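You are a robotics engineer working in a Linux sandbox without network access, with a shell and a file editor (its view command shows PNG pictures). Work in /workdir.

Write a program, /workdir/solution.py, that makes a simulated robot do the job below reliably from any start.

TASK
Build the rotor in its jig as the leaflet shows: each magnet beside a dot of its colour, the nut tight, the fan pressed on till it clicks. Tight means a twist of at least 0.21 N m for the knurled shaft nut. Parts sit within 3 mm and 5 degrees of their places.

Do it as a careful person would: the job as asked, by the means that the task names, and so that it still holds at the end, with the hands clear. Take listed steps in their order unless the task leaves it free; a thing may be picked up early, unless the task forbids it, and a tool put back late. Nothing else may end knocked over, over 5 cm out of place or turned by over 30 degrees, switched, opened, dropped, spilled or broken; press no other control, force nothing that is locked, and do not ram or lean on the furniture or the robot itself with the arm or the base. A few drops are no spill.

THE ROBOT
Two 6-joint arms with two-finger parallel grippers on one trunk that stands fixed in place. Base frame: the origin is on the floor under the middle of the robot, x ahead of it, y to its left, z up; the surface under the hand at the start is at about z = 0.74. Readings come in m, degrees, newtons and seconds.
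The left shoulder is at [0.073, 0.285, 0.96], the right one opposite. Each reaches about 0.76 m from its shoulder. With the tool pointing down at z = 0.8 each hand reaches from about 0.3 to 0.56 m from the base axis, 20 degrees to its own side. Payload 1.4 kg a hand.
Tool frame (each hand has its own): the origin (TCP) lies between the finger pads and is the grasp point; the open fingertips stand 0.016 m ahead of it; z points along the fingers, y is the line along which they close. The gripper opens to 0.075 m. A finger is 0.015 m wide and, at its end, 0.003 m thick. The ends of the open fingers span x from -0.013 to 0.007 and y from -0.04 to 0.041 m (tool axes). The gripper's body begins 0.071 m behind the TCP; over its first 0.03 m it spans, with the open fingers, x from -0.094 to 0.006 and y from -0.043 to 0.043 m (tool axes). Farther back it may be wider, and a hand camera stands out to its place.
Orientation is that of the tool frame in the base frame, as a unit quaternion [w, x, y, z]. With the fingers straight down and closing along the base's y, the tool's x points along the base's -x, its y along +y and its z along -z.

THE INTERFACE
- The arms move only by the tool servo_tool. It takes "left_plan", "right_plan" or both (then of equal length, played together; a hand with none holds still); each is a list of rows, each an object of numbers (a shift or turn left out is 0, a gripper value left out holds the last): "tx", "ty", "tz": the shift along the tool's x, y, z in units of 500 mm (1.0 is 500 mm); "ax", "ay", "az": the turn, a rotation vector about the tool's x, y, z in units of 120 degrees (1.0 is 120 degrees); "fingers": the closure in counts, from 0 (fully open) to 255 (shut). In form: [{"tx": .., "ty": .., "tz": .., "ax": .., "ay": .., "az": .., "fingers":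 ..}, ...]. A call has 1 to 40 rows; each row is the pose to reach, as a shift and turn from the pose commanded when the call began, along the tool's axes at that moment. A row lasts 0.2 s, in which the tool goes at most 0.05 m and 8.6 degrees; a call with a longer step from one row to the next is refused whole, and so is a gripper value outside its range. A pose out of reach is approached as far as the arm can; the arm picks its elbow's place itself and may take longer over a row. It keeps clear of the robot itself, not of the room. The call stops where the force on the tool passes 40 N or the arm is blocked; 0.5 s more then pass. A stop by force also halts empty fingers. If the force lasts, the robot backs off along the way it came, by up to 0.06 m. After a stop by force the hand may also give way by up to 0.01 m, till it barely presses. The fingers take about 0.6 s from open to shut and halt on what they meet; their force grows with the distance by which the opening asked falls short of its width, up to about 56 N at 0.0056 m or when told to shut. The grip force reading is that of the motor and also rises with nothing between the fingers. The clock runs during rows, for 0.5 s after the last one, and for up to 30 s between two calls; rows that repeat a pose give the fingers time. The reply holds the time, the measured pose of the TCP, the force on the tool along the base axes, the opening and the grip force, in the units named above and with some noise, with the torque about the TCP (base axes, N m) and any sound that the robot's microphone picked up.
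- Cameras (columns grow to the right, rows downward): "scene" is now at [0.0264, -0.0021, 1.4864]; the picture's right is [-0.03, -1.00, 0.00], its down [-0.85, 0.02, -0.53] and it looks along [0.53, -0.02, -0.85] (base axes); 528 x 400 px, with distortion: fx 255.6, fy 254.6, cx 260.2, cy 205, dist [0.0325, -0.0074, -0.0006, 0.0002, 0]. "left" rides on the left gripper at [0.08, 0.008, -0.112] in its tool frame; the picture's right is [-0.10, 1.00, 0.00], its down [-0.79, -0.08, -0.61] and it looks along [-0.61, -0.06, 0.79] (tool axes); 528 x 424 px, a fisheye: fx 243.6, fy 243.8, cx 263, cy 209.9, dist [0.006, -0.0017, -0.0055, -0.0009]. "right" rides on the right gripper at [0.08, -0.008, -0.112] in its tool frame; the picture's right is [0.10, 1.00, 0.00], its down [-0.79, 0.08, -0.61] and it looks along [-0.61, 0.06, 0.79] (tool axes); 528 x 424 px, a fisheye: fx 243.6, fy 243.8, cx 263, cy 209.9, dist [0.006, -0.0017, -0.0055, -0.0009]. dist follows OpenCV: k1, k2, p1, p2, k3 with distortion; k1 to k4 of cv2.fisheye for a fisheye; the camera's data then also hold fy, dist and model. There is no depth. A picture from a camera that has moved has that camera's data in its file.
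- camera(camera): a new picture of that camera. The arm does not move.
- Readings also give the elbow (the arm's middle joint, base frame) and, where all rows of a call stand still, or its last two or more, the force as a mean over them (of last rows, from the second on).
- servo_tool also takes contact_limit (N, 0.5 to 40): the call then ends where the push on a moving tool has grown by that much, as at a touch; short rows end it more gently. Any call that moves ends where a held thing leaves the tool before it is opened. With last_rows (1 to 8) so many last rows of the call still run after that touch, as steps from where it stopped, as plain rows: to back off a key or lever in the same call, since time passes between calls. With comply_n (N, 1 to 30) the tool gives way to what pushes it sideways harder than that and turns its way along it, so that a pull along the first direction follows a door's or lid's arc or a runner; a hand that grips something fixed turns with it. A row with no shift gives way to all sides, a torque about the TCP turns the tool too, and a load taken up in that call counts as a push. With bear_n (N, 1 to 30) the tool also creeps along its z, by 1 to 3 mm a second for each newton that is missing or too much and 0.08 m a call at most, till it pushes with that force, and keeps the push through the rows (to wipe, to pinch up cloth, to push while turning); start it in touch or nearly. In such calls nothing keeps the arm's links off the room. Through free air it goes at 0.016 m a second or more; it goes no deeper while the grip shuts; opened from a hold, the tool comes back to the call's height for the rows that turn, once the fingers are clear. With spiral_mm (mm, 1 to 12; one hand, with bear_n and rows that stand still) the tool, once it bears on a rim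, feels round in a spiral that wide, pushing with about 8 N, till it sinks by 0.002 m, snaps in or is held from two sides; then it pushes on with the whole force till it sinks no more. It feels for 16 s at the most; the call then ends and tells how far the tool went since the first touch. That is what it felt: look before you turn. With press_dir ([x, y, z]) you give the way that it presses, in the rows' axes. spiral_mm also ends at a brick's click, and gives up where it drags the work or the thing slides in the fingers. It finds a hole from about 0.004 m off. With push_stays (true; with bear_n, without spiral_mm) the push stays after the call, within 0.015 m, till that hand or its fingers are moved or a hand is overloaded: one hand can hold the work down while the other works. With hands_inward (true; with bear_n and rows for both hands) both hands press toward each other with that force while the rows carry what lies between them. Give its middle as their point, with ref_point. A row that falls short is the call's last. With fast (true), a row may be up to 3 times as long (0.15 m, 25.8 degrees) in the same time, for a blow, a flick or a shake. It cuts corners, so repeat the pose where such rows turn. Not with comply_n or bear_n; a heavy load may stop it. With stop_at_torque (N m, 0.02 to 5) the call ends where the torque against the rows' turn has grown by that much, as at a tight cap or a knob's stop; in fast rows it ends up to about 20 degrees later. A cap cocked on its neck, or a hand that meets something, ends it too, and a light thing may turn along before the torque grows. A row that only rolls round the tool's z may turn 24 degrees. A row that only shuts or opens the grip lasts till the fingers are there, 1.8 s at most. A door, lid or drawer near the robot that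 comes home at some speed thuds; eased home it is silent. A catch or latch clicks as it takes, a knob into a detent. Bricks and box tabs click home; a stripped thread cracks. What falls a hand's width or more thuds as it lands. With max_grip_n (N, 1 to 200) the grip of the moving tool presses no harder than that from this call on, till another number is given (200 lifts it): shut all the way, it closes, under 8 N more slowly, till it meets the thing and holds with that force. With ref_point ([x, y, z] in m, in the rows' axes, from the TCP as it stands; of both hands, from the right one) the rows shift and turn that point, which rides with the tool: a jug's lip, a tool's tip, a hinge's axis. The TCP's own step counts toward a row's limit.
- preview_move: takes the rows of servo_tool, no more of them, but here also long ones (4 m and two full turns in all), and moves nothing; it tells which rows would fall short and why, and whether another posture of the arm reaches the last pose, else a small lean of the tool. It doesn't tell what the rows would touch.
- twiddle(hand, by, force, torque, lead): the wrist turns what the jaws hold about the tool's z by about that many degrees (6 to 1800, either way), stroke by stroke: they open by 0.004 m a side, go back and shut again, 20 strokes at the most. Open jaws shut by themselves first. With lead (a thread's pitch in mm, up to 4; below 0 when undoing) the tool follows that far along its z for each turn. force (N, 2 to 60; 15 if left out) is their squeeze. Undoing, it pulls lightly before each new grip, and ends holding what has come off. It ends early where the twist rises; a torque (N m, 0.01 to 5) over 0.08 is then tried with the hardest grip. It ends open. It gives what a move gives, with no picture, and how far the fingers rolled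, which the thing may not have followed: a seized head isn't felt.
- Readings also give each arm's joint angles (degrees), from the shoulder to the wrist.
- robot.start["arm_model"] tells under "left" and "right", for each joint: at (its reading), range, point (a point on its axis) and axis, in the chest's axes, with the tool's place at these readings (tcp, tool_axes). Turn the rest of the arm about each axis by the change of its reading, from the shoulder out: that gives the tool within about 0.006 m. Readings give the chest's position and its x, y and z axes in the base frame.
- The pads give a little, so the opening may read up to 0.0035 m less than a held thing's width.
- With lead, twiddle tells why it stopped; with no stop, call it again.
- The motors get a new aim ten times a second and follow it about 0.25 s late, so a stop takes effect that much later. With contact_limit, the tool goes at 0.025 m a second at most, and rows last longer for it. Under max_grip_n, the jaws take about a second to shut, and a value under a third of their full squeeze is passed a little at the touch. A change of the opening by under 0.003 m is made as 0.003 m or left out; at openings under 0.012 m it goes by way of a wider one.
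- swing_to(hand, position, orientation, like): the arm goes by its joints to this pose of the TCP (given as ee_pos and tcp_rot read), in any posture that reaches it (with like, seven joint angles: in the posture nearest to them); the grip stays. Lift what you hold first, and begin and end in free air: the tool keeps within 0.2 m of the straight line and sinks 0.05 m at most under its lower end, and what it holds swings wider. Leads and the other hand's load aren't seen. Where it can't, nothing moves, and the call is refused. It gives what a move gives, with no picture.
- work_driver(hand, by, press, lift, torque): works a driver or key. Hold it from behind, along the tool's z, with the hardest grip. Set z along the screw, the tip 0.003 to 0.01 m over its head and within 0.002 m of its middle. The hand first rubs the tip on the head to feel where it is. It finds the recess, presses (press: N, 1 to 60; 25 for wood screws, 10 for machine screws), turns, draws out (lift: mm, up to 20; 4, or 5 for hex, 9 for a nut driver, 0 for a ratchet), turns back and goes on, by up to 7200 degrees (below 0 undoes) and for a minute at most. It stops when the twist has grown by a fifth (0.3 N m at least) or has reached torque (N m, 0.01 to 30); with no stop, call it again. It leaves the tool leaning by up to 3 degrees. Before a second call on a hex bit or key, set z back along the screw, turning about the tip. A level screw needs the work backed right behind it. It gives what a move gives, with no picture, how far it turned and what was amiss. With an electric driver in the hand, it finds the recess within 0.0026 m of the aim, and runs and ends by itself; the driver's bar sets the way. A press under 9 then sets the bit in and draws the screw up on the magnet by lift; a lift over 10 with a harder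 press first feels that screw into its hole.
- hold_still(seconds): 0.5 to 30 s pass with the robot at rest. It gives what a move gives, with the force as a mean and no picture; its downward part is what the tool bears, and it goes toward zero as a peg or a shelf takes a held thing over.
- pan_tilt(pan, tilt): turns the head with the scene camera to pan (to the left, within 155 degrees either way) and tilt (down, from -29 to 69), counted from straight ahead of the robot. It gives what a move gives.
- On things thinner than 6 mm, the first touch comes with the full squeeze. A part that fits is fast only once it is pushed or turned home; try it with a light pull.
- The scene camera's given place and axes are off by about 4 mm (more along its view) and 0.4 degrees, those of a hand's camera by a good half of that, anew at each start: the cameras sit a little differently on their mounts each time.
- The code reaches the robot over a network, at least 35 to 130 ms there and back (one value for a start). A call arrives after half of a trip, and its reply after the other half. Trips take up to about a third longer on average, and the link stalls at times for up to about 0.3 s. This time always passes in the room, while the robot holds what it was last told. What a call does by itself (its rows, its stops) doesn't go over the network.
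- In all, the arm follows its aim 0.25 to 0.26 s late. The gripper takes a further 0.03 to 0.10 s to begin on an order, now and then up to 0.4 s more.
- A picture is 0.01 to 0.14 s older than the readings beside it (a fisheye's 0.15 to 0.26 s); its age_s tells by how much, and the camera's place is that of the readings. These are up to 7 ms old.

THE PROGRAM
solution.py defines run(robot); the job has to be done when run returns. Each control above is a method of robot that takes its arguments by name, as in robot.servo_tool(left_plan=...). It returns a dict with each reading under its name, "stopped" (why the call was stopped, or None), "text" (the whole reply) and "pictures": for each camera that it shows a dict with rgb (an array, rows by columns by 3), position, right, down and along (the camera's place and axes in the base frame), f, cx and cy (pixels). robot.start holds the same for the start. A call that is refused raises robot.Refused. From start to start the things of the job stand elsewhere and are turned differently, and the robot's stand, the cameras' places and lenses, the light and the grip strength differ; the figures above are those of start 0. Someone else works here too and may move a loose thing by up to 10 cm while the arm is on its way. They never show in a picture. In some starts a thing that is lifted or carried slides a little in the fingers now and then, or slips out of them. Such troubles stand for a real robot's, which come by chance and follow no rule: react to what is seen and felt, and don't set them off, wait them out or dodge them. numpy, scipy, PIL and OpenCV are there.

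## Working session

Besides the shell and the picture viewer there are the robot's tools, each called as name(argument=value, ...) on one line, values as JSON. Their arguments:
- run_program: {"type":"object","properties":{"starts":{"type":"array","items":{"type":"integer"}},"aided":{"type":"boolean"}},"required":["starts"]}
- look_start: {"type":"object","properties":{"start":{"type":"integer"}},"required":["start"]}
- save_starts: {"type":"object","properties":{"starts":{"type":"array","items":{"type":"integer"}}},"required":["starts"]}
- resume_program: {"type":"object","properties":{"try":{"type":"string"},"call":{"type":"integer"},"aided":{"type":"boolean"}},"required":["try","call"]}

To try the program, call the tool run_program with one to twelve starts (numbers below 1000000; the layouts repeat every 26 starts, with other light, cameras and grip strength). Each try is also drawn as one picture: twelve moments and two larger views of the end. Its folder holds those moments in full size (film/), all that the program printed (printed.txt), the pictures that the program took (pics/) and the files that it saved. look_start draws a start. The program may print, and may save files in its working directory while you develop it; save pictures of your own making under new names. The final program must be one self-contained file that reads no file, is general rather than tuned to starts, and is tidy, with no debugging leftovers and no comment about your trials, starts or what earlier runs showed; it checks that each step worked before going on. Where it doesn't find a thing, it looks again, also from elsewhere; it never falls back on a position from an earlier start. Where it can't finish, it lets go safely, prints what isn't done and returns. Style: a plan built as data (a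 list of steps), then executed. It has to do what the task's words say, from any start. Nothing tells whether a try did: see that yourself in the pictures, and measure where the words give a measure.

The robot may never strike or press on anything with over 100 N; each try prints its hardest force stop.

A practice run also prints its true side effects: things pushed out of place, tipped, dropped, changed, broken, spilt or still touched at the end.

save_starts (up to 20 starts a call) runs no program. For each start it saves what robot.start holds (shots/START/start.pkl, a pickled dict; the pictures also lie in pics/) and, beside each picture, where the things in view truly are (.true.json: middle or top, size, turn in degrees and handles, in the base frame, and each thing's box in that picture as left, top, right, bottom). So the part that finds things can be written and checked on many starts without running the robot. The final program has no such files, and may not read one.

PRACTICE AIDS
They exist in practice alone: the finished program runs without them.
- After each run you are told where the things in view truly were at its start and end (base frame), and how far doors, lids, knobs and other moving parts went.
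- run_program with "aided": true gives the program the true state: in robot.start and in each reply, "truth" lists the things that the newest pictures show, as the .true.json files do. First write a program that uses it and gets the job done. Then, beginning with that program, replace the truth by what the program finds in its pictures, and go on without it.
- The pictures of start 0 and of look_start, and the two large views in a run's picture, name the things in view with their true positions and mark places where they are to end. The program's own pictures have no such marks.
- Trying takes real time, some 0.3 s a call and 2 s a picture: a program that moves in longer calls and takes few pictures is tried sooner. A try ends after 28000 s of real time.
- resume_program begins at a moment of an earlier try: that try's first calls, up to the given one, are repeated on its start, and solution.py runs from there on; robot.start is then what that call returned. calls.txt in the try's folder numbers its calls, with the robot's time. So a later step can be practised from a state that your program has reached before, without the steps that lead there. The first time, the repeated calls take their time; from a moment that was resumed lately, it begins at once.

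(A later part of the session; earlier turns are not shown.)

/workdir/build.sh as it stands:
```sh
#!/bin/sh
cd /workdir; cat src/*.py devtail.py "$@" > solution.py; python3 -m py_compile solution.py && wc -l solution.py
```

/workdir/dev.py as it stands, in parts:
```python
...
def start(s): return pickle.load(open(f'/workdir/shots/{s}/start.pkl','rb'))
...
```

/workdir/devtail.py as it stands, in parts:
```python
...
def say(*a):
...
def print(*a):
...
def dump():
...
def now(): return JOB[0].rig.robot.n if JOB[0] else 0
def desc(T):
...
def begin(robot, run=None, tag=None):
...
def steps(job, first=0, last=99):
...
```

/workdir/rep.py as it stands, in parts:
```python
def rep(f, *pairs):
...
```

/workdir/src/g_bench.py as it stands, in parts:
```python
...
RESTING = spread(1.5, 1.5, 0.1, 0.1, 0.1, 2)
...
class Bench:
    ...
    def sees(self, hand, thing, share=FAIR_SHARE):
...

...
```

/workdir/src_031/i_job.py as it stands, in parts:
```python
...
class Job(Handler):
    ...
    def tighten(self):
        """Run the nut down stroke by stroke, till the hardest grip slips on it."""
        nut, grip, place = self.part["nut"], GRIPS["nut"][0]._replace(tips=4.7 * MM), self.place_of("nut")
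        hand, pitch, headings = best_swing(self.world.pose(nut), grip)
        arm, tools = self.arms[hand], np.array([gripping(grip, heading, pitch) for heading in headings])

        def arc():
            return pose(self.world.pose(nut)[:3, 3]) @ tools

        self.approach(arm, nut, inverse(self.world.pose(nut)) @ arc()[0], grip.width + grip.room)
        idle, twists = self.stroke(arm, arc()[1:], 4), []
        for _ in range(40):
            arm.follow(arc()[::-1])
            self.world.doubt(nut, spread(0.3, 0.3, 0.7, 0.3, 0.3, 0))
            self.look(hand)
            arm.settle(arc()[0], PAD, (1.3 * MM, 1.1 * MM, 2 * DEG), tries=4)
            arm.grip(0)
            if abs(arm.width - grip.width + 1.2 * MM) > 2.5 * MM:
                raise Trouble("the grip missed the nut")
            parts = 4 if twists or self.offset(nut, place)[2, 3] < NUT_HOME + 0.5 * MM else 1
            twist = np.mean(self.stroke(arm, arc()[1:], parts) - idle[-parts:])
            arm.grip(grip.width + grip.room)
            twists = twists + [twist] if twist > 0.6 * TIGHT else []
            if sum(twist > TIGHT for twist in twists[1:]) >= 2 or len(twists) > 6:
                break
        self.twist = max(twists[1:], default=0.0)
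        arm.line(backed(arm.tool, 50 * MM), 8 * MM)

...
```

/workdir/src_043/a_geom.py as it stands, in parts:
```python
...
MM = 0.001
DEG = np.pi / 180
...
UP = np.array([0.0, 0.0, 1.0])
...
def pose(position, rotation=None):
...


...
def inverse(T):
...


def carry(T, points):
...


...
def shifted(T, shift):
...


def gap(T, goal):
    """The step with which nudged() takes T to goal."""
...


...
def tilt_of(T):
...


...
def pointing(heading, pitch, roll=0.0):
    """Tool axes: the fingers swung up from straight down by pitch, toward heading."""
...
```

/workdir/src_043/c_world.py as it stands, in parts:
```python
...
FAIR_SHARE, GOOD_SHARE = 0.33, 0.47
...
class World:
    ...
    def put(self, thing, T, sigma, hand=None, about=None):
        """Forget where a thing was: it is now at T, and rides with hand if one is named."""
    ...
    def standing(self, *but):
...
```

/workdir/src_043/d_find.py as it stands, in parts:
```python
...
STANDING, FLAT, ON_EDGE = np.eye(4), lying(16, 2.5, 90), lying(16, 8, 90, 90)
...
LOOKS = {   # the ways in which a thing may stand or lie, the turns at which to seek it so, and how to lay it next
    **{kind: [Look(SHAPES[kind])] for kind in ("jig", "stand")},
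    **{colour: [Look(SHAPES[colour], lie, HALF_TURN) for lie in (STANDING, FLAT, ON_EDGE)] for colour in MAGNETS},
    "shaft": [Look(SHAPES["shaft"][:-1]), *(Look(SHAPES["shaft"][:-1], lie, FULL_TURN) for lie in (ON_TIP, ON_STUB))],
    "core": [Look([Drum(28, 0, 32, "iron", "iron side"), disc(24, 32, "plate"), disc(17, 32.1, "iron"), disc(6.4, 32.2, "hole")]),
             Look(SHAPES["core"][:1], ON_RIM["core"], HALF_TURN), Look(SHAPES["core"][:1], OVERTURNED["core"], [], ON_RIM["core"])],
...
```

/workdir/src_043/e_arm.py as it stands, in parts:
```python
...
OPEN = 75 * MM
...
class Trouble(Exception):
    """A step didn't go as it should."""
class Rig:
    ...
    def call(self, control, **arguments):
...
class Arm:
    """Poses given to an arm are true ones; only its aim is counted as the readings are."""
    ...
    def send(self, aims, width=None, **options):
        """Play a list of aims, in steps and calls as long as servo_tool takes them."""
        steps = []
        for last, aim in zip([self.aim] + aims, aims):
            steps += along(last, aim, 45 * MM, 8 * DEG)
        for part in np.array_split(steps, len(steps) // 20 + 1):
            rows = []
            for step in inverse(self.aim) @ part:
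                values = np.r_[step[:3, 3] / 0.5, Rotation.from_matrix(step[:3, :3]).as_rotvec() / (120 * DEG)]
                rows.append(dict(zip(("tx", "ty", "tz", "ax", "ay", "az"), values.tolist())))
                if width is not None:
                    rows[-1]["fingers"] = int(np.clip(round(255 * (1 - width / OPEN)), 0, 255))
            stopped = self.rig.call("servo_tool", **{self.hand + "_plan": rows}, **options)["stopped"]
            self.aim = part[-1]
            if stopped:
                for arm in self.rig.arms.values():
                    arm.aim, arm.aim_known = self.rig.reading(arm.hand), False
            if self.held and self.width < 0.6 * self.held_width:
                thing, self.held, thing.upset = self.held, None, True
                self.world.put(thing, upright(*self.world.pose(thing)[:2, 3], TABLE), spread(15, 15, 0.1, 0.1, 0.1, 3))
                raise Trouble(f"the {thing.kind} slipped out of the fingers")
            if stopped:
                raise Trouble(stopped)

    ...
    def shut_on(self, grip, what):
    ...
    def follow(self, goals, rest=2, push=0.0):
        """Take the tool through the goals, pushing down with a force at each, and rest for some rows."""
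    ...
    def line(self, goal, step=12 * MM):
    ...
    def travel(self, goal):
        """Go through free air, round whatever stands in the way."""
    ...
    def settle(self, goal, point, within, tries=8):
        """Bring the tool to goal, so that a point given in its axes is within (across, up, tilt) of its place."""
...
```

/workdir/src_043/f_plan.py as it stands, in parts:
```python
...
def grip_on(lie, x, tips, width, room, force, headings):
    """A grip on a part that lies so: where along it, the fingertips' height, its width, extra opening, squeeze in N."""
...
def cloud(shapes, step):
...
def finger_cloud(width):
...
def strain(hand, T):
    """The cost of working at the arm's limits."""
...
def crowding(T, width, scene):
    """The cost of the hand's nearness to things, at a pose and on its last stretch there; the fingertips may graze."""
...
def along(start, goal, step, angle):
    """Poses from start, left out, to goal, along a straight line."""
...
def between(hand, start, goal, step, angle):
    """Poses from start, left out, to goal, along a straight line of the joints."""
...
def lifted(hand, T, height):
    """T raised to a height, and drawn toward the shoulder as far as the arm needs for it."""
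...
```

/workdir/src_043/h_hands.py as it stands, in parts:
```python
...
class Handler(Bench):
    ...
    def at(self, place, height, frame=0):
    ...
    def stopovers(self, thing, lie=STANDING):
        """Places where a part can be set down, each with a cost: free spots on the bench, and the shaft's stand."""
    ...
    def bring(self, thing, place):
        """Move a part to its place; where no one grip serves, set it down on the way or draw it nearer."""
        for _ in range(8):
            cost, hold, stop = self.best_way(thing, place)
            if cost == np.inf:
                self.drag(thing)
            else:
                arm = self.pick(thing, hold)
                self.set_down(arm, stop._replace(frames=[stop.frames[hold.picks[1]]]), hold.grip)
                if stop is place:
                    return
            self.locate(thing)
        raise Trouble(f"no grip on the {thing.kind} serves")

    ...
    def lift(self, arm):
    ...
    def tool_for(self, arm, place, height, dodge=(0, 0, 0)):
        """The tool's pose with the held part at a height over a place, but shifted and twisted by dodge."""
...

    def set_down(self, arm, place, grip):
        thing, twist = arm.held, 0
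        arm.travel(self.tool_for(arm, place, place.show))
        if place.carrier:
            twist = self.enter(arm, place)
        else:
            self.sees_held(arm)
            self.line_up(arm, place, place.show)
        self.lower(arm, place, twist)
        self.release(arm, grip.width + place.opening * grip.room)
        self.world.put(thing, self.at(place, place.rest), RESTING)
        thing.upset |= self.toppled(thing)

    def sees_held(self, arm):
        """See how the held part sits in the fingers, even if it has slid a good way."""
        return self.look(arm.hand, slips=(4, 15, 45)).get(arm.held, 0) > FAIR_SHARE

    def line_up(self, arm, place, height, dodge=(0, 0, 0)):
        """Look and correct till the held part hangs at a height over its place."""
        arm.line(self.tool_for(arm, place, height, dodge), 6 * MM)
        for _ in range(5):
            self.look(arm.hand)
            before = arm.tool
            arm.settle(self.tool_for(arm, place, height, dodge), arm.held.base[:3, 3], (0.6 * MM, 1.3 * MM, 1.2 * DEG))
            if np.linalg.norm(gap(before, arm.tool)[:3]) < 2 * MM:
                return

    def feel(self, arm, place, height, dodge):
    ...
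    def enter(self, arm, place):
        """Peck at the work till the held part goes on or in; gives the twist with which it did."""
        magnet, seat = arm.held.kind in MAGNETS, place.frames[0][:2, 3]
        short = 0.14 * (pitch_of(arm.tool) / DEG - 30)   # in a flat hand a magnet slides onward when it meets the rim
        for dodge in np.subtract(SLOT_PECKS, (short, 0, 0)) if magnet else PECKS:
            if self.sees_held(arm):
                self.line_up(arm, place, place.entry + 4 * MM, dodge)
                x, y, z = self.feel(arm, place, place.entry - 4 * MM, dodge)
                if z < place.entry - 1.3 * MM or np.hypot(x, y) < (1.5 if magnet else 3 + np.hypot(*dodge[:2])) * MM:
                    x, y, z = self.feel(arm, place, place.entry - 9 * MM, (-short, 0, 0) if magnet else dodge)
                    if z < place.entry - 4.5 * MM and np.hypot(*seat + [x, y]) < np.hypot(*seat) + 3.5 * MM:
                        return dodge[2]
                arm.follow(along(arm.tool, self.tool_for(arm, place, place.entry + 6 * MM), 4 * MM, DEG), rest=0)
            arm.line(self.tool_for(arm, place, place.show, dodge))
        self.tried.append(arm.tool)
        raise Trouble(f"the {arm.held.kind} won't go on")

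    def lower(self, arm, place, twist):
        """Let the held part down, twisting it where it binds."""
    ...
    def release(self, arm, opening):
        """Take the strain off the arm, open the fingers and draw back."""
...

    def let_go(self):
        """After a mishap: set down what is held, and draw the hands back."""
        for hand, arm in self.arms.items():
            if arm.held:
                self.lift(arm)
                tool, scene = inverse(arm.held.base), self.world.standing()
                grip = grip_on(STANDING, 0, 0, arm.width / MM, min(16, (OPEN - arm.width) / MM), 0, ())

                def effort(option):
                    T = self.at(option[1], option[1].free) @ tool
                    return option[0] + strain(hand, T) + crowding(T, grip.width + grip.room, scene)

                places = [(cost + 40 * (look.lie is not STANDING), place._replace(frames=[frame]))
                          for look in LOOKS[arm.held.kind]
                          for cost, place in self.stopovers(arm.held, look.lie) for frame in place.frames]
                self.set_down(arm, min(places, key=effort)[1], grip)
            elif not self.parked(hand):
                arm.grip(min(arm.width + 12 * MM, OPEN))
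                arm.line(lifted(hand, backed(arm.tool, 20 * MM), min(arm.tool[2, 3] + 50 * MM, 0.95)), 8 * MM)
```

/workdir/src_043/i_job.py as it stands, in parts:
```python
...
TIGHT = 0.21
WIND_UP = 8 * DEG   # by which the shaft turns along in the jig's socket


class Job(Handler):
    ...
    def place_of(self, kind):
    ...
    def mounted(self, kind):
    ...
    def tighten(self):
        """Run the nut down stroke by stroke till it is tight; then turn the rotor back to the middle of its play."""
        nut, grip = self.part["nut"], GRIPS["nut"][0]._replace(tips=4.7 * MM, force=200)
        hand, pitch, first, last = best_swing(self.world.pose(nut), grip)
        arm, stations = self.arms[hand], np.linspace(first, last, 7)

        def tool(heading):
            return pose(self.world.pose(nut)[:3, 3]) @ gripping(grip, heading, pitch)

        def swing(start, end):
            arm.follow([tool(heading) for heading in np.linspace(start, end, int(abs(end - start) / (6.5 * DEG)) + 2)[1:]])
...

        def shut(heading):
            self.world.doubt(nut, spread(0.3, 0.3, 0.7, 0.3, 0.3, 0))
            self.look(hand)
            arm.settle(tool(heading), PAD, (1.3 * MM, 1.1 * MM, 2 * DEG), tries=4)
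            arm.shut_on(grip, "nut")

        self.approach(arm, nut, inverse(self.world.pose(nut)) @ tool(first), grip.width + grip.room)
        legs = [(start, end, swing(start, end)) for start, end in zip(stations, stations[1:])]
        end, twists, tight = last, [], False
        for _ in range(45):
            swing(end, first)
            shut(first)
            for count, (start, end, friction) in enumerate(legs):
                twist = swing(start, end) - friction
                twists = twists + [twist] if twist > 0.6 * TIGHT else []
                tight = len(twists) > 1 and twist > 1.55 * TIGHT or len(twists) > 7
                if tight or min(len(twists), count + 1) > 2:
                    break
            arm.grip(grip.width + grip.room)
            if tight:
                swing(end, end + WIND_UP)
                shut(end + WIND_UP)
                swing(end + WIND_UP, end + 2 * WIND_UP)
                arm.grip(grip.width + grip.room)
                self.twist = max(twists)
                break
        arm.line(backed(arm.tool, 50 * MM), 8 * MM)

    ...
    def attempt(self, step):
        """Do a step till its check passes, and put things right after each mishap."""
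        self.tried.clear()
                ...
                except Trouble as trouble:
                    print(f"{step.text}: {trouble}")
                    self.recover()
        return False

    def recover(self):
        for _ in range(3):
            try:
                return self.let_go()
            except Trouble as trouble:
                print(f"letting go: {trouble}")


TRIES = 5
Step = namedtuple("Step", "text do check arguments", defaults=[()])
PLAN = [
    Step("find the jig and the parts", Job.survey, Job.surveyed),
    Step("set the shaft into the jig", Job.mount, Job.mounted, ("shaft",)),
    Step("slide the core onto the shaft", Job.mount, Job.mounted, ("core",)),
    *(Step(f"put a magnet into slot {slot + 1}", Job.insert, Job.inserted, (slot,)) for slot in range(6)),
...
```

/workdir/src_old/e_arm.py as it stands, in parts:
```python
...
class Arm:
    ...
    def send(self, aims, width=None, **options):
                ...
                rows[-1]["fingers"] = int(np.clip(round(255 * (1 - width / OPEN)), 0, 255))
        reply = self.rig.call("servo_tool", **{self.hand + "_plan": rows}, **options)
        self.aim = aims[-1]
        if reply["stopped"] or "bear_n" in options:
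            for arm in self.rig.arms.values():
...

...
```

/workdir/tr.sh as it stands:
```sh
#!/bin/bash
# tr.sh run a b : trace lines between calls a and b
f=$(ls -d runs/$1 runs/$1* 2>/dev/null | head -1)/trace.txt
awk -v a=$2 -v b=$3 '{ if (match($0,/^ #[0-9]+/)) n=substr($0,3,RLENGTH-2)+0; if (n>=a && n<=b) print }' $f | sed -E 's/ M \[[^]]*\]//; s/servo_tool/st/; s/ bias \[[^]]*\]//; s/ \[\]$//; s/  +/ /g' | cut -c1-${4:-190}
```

```bash
cd /workdir && cat rep.py && cat > p1.py <<'E'
from rep import rep
rep('e_arm.py',
'''            stopped = self.rig.call("servo_tool", **{self.hand + "_plan": rows}, **options)["stopped"]
            self.aim = part[-1]
''','''            reply = self.rig.call("servo_tool", **{self.hand + "_plan": rows}, **options)
            self.aim, stopped = part[-1], reply["stopped"] or "out of reach" in reply["text"] and "the arm can't go there"
''')
rep('h_hands.py',
'''        thing, twist = arm.held, 0
        arm.travel(self.tool_for(arm, place, place.show))
        if place.carrier:
            twist = self.enter(arm, place)
        else:
            self.sees_held(arm)
''','''        thing, twist = arm.held, 0
        arm.travel(self.tool_for(arm, place, place.show))
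        if place.carrier:
            twist = self.enter(arm, place)
        else:
            self.straighten(arm, place)
''',
'''    def sees_held(self, arm):
        """See how the held part sits in the fingers, even if it has slid a good way."""
        return self.look(arm.hand, slips=(4, 15, 45)).get(arm.held, 0) > FAIR_SHARE

    def line_up(self, arm, place, height, dodge=(0, 0, 0)):
        """Look and correct till the held part hangs at a height over its place."""
        arm.line(self.tool_for(arm, place, height, dodge), 6 * MM)
        for _ in range(5):
            self.look(arm.hand)
            before = arm.tool
            arm.settle(self.tool_for(arm, place, height, dodge), arm.held.base[:3, 3], (0.6 * MM, 1.3 * MM, 1.2 * DEG))
            if np.linalg.norm(gap(before, arm.tool)[:3]) < 2 * MM:
                return
''','''    def effort(self, arm, place):
        """The cost of putting the held part in a place, as it now sits in the fingers."""
        tool = self.tool_for(arm, place, place.free)
        return strain(arm.hand, tool) + crowding(tool, min(arm.width + 6 * MM, OPEN), self.world.standing())

    def straighten(self, arm, place):
        """Look at the held part, which may have slid a good way, and undo its tilt well clear of the work.

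        Tells whether it was seen to hang straight."""
        for _ in range(3):
            seen = self.look(arm.hand, slips=(4, 15, 45)).get(arm.held, 0) > FAIR_SHARE
            if tilt_of(inverse(self.at(place, 0)) @ self.world.pose(arm.held)) < 5 * DEG:
                return seen
            if self.effort(arm, place) == np.inf:
                raise Trouble(f"the {arm.held.kind} has tipped in the fingers")
            arm.line(shifted(arm.tool, UP * 10 * MM))
            arm.follow(along(arm.tool, self.tool_for(arm, place, place.show + 12 * MM), 3 * MM, 2 * DEG))
        return False

    def line_up(self, arm, place, height, dodge=(0, 0, 0)):
        """Look and correct till the held part hangs at a height over its place; tells whether it was seen there."""
        arm.line(self.tool_for(arm, place, height, dodge), 6 * MM)
        for _ in range(5):
            seen, before = self.sees(arm.hand, arm.held), arm.tool
            arm.settle(self.tool_for(arm, place, height, dodge), arm.held.base[:3, 3], (0.6 * MM, 1.3 * MM, 1.2 * DEG))
            if np.linalg.norm(gap(before, arm.tool)[:3]) < 2 * MM:
                break
        return seen
''',
'''            if self.sees_held(arm):
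                self.line_up(arm, place, place.entry + 4 * MM, dodge)
                x, y, z''','''            if self.straighten(arm, place) and self.line_up(arm, place, place.entry + 4 * MM, dodge):
                x, y, z''',
'''    def let_go(self):
        """After a mishap: set down what is held, and draw the hands back."""
        for hand, arm in self.arms.items():
            if arm.held:
                self.lift(arm)
                tool, scene = inverse(arm.held.base), self.world.standing()
                grip = grip_on(STANDING, 0, 0, arm.width / MM, min(16, (OPEN - arm.width) / MM), 0, ())

                def effort(option):
                    T = self.at(option[1], option[1].free) @ tool
                    return option[0] + strain(hand, T) + crowding(T, grip.width + grip.room, scene)

                places = [(cost + 40 * (look.lie is not STANDING), place._replace(frames=[frame]))
                          for look in LOOKS[arm.held.kind]
                          for cost, place in self.stopovers(arm.held, look.lie) for frame in place.frames]
                self.set_down(arm, min(places, key=effort)[1], grip)
''','''    def lay_down(self, arm, neatly):
        """Get rid of the held part: stand it up if that is asked and can be done, else put it on the bench as it hangs."""
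        thing, tool = arm.held, pose([0, 0, 0], pointing(0, 25 * DEG))
        points = carry(tool, np.vstack([carry(thing.base, cloud(thing.shapes, 3 * MM)), finger_cloud(arm.width)]))
        lie = shifted(tool @ thing.base, -UP * points[:, 2].min())
        stops = [(50, place) for _, place in self.stopovers(thing, lie)] + (self.stopovers(thing) if neatly else [])
        stops = [(cost, place._replace(frames=[frame])) for cost, place in stops for frame in place.frames]
        thing.upset = True
        self.lift(arm)
        self.set_down(arm, min(stops, key=lambda stop: stop[0] + self.effort(arm, stop[1]))[1], arm.width + 16 * MM)

    def let_go(self, neatly):
        """After a mishap: set down what is held, and draw the hands back."""
        for hand, arm in self.arms.items():
            if arm.held:
                self.lay_down(arm, neatly)
''',
'''    def set_down(self, arm, place, grip):''','''    def set_down(self, arm, place, opening):''',
'''        self.release(arm, grip.width + place.opening * grip.room)''','''        self.release(arm, opening)''',
'''                self.set_down(arm, stop._replace(frames=[stop.frames[hold.picks[1]]]), hold.grip)''',
'''                opening = hold.grip.width + stop.opening * hold.grip.room
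                self.set_down(arm, stop._replace(frames=[stop.frames[hold.picks[1]]]), opening)''',
'''                arm.grip(min(arm.width + 12 * MM, OPEN))''','''                arm.grip(arm.width + 12 * MM)''',
'''min(arm.width + 6 * MM, OPEN)''','''arm.width + 6 * MM''',
)
rep('i_job.py',
'''WIND_UP = 8 * DEG   # by which the shaft turns along in the jig's socket
''','''SOCKET_PLAY = 8.5 * DEG   # by which the shaft can turn either way in the jig
''',
'''        """Run the nut down stroke by stroke till it is tight; then turn the rotor back to the middle of its play."""
''','''        """Run the nut down stroke by stroke till it is tight.

        Then turn the rotor back, with a grip that slips at the other end of its play, and from there to the middle."""
''',
'''        def shut(heading):''','''        def shut(heading, force):''',
'''            arm.shut_on(grip, "nut")''','''            arm.shut_on(grip._replace(force=force), "nut")''',
'''            shut(first)
''','''            shut(first, 200)
''',
'''._replace(tips=4.7 * MM, force=200)''','''._replace(tips=4.7 * MM)''',
'''                swing(end, end + WIND_UP)
                shut(end + WIND_UP)
                swing(end + WIND_UP, end + 2 * WIND_UP)
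''','''                swing(end, first - 30 * DEG)
                shut(first - 30 * DEG, 14)
                swing(first - 30 * DEG, first)
                swing(first, first - SOCKET_PLAY)
''',
'''                    print(f"{step.text}: {trouble}")
                    self.recover()
        return False

    def recover(self):
        for _ in range(3):
            try:
                return self.let_go()
            except Trouble as trouble:
                print(f"letting go: {trouble}")


TRIES = 5
''','''                    print(f"{step.text}: {trouble}")
                    if not self.recover():
                        return False
        return False

    def recover(self):
        """Tells whether the hands have come free."""
        for neatly in (True, False, False, False):
            try:
                self.let_go(neatly)
                return True
            except Trouble as trouble:
                print(f"letting go: {trouble}")
        return False


TRIES = 15
''')
E
python3 p1.py; grep -n "sees_held\|WIND_UP" src/*.py devtail.py; cat x3.py
```

```text
def rep(f, *pairs):
    s=open('/workdir/src/'+f).read()
    for a,b in zip(pairs[::2],pairs[1::2]):
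        assert s.count(a)==1,(f,s.count(a),a)
        s=s.replace(a,b)
    open('/workdir/src/'+f,'w').write(s)

def run(robot):
    try:
        job = begin(robot, '037_start2', 652)
        job.part['ring'].upset = True; job.world.put(job.part['ring'], upright(.47, .21, TABLE), FOUND)
        steps(job, 9, 10)
    except Exception: print(traceback.format_exc())
    dump()
```

```bash
cd /workdir && cat > x4.py <<'E'

def run(robot):
    try:
        job = begin(robot, '043_start22', 76)
        arm, place = job.arms['left'], job.place_of('shaft')
        place = place._replace(frames=place.frames[:1])
        try:
            tw = job.enter(arm, place); job.lower(arm, place, tw); job.release(arm, 36 * MM)
            job.world.put(job.part['shaft'], job.at(place, place.rest), RESTING)
            print('mounted', job.mounted('shaft'))
        except Trouble as t:
            print('T', t); print('recovered', job.recover()); steps(job, 1, 2)
    except Exception: print(traceback.format_exc())
    dump()
E
./build.sh x4.py
```

```text
1979 solution.py
```

resume_program(try="043_start22", call=76, aided=true)

```text
start 22: the program ran to its end; ended at 152 s after 23 calls; force stops 0; side effects: none; picture: runs/044_start22/film.png
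truly, at the start (base frame, m): collared shaft middle [0.317, 0.12, 0.797], turned 102.0 degrees; slotted core middle [0.416, -0.014, 0.756], turned -96.0 degrees; brass end ring middle [0.439, 0.258, 0.747], turned -23.0 degrees; red magnet middle [0.428, -0.149, 0.761], turned -93.0 degrees; blue magnet middle [0.426, -0.196, 0.761], turned -93.0 degrees; red magnet middle [0.423, -0.243, 0.761], turned -93.0 degrees; blue magnet middle [0.476, -0.151, 0.761], turned -93.0 degrees; red magnet middle [0.474, -0.198, 0.761], turned -93.0 degrees; blue magnet middle [0.471, -0.245, 0.761], turned -93.0 degrees; knurled shaft nut middle [0.56, -0.213, 0.746], turned -88.0 degrees; cooling fan middle [0.62, -0.312, 0.747], turned -145.0 degrees; magnet holder middle [0.45, -0.197, 0.747], turned -93.0 degrees; shaft holder middle [0.605, 0.14, 0.754], turned -90.0 degrees
truly, at the end (base frame, m): collared shaft middle [0.535, 0.0, 0.814], turned -90.0 degrees; slotted core middle [0.416, -0.014, 0.756], turned -96.0 degrees; brass end ring middle [0.439, 0.258, 0.747], turned -23.0 degrees; red magnet middle [0.428, -0.149, 0.761], turned -93.0 degrees; blue magnet middle [0.426, -0.196, 0.761], turned -93.0 degrees; red magnet middle [0.423, -0.243, 0.761], turned -93.0 degrees; blue magnet middle [0.476, -0.151, 0.761], turned -93.0 degrees; red magnet middle [0.474, -0.198, 0.761], turned -93.0 degrees; blue magnet middle [0.471, -0.245, 0.761], turned -93.0 degrees; knurled shaft nut middle [0.56, -0.213, 0.746], turned -88.0 degrees; cooling fan middle [0.62, -0.312, 0.747], turned -145.0 degrees; shaft holder middle [0.602, 0.141, 0.754], turned -90.0 degrees; magnet holder middle [0.45, -0.197, 0.747], turned -93.0 degrees; leaflet middle [0.809, -0.025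, 0.873], turned -94.0 degrees
#99 mounted True
```

```bash
cd /workdir && ./tr.sh 044_start22 0 2000 170; cat > x5.py <<'E'

DROPS = {'shaft': 1}; STOP = 2
_travel = Arm.travel
def travel(self, goal):
    if self.held and DROPS.get(self.held.kind):
        DROPS[self.held.kind] -= 1
        rnd = np.random.default_rng(int(abs(sum(self.rig.robot.start['left_ee_pos']) + sum(self.rig.robot.start['right_ee_pos'])) * 1e4) + now())
        way = between(self.hand, self.tool, lifted(self.hand, goal, max(goal[2, 3], self.tool[2, 3])), 35 * MM, 7 * DEG)
        n = rnd.integers(0, max(1, int(len(way) * .8)))
        if n: self.follow(way[:n], rest=0)
        held, self.held = self.held, None
        say('DROP', held.kind, desc(self.world.pose(held)))
        try: self.grip(self.width + 14 * MM)
        finally: self.held = held
        self.send([self.aim] * 3, 0, max_grip_n=200)
    return _travel(self, goal)
Arm.travel = travel
E
./build.sh x5.py
```

```text
 #77 look l [ 0.1 0. -0.2] ji75 st85 sh59 held shaft [-1.1 -0.3 0.6 -0.1 0.4 0.2]
 #80 look l [ 0.2 1.8 -1.5] ji80 st79 sh56 held shaft [-0.4 -0.2 0.1 -0. 0. -0.2]
 #82 look l [0.8 0.4 1.5] ji76 st64 sh56 held shaft [-0.1 0. 0.1 0. -0. 0.1]
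 #87 settle 5 [ 0.6 -0.2 0.9]
 #89 look l [-0.2 -0.4 0.1] ji75 st69 sh63 held shaft [-0.2 -0.2 0. -0.1 0. 0.2]
 feel 33.5 (0, 0, 0) -> [-0.3 0. 34.8] F [0.8, -0.2, -0.9] TRUE (535 0 33) tilt 0 yaw 0
 #91 look l [ 0.6 0.6 -0.1] ji72 st66 sh63 held shaft [-0.1 -0.1 0. -0. -0. 0.1]
 feel 28.5 (0, 0, 0) -> [-0.2 -0.1 28.5] F [0.1, -0.1, -0.8] TRUE (535 0 27) tilt 0 yaw 1
 #93 look l [-0.6 -1. 0.5] ji72 st58 sh60 held shaft [-0.3 -0.1 0. -0.1 0.1 -0.1]
 feel 20.0 (0, 0, 0) -> [-0.8 -0.2 20.4] F [0.3, -0.2, -0.5] TRUE (535 0 19) tilt 0 yaw 0
 #95 st l 200 F [-1.6, 1.7, 0.2] w 35.8 g 0.0
 #97 st l 200 F [2.2, -2.3, -0.7] w 74.8 g 0.1
 #99 look l [0.3 1.1 0.2] ho85 ji72 st93 co55 sh65 nu92
rests shaft True [-0. 0.1 18.5] TRUE (535 0 17) tilt 0 yaw 0
!! mounted True
1982 solution.py
```

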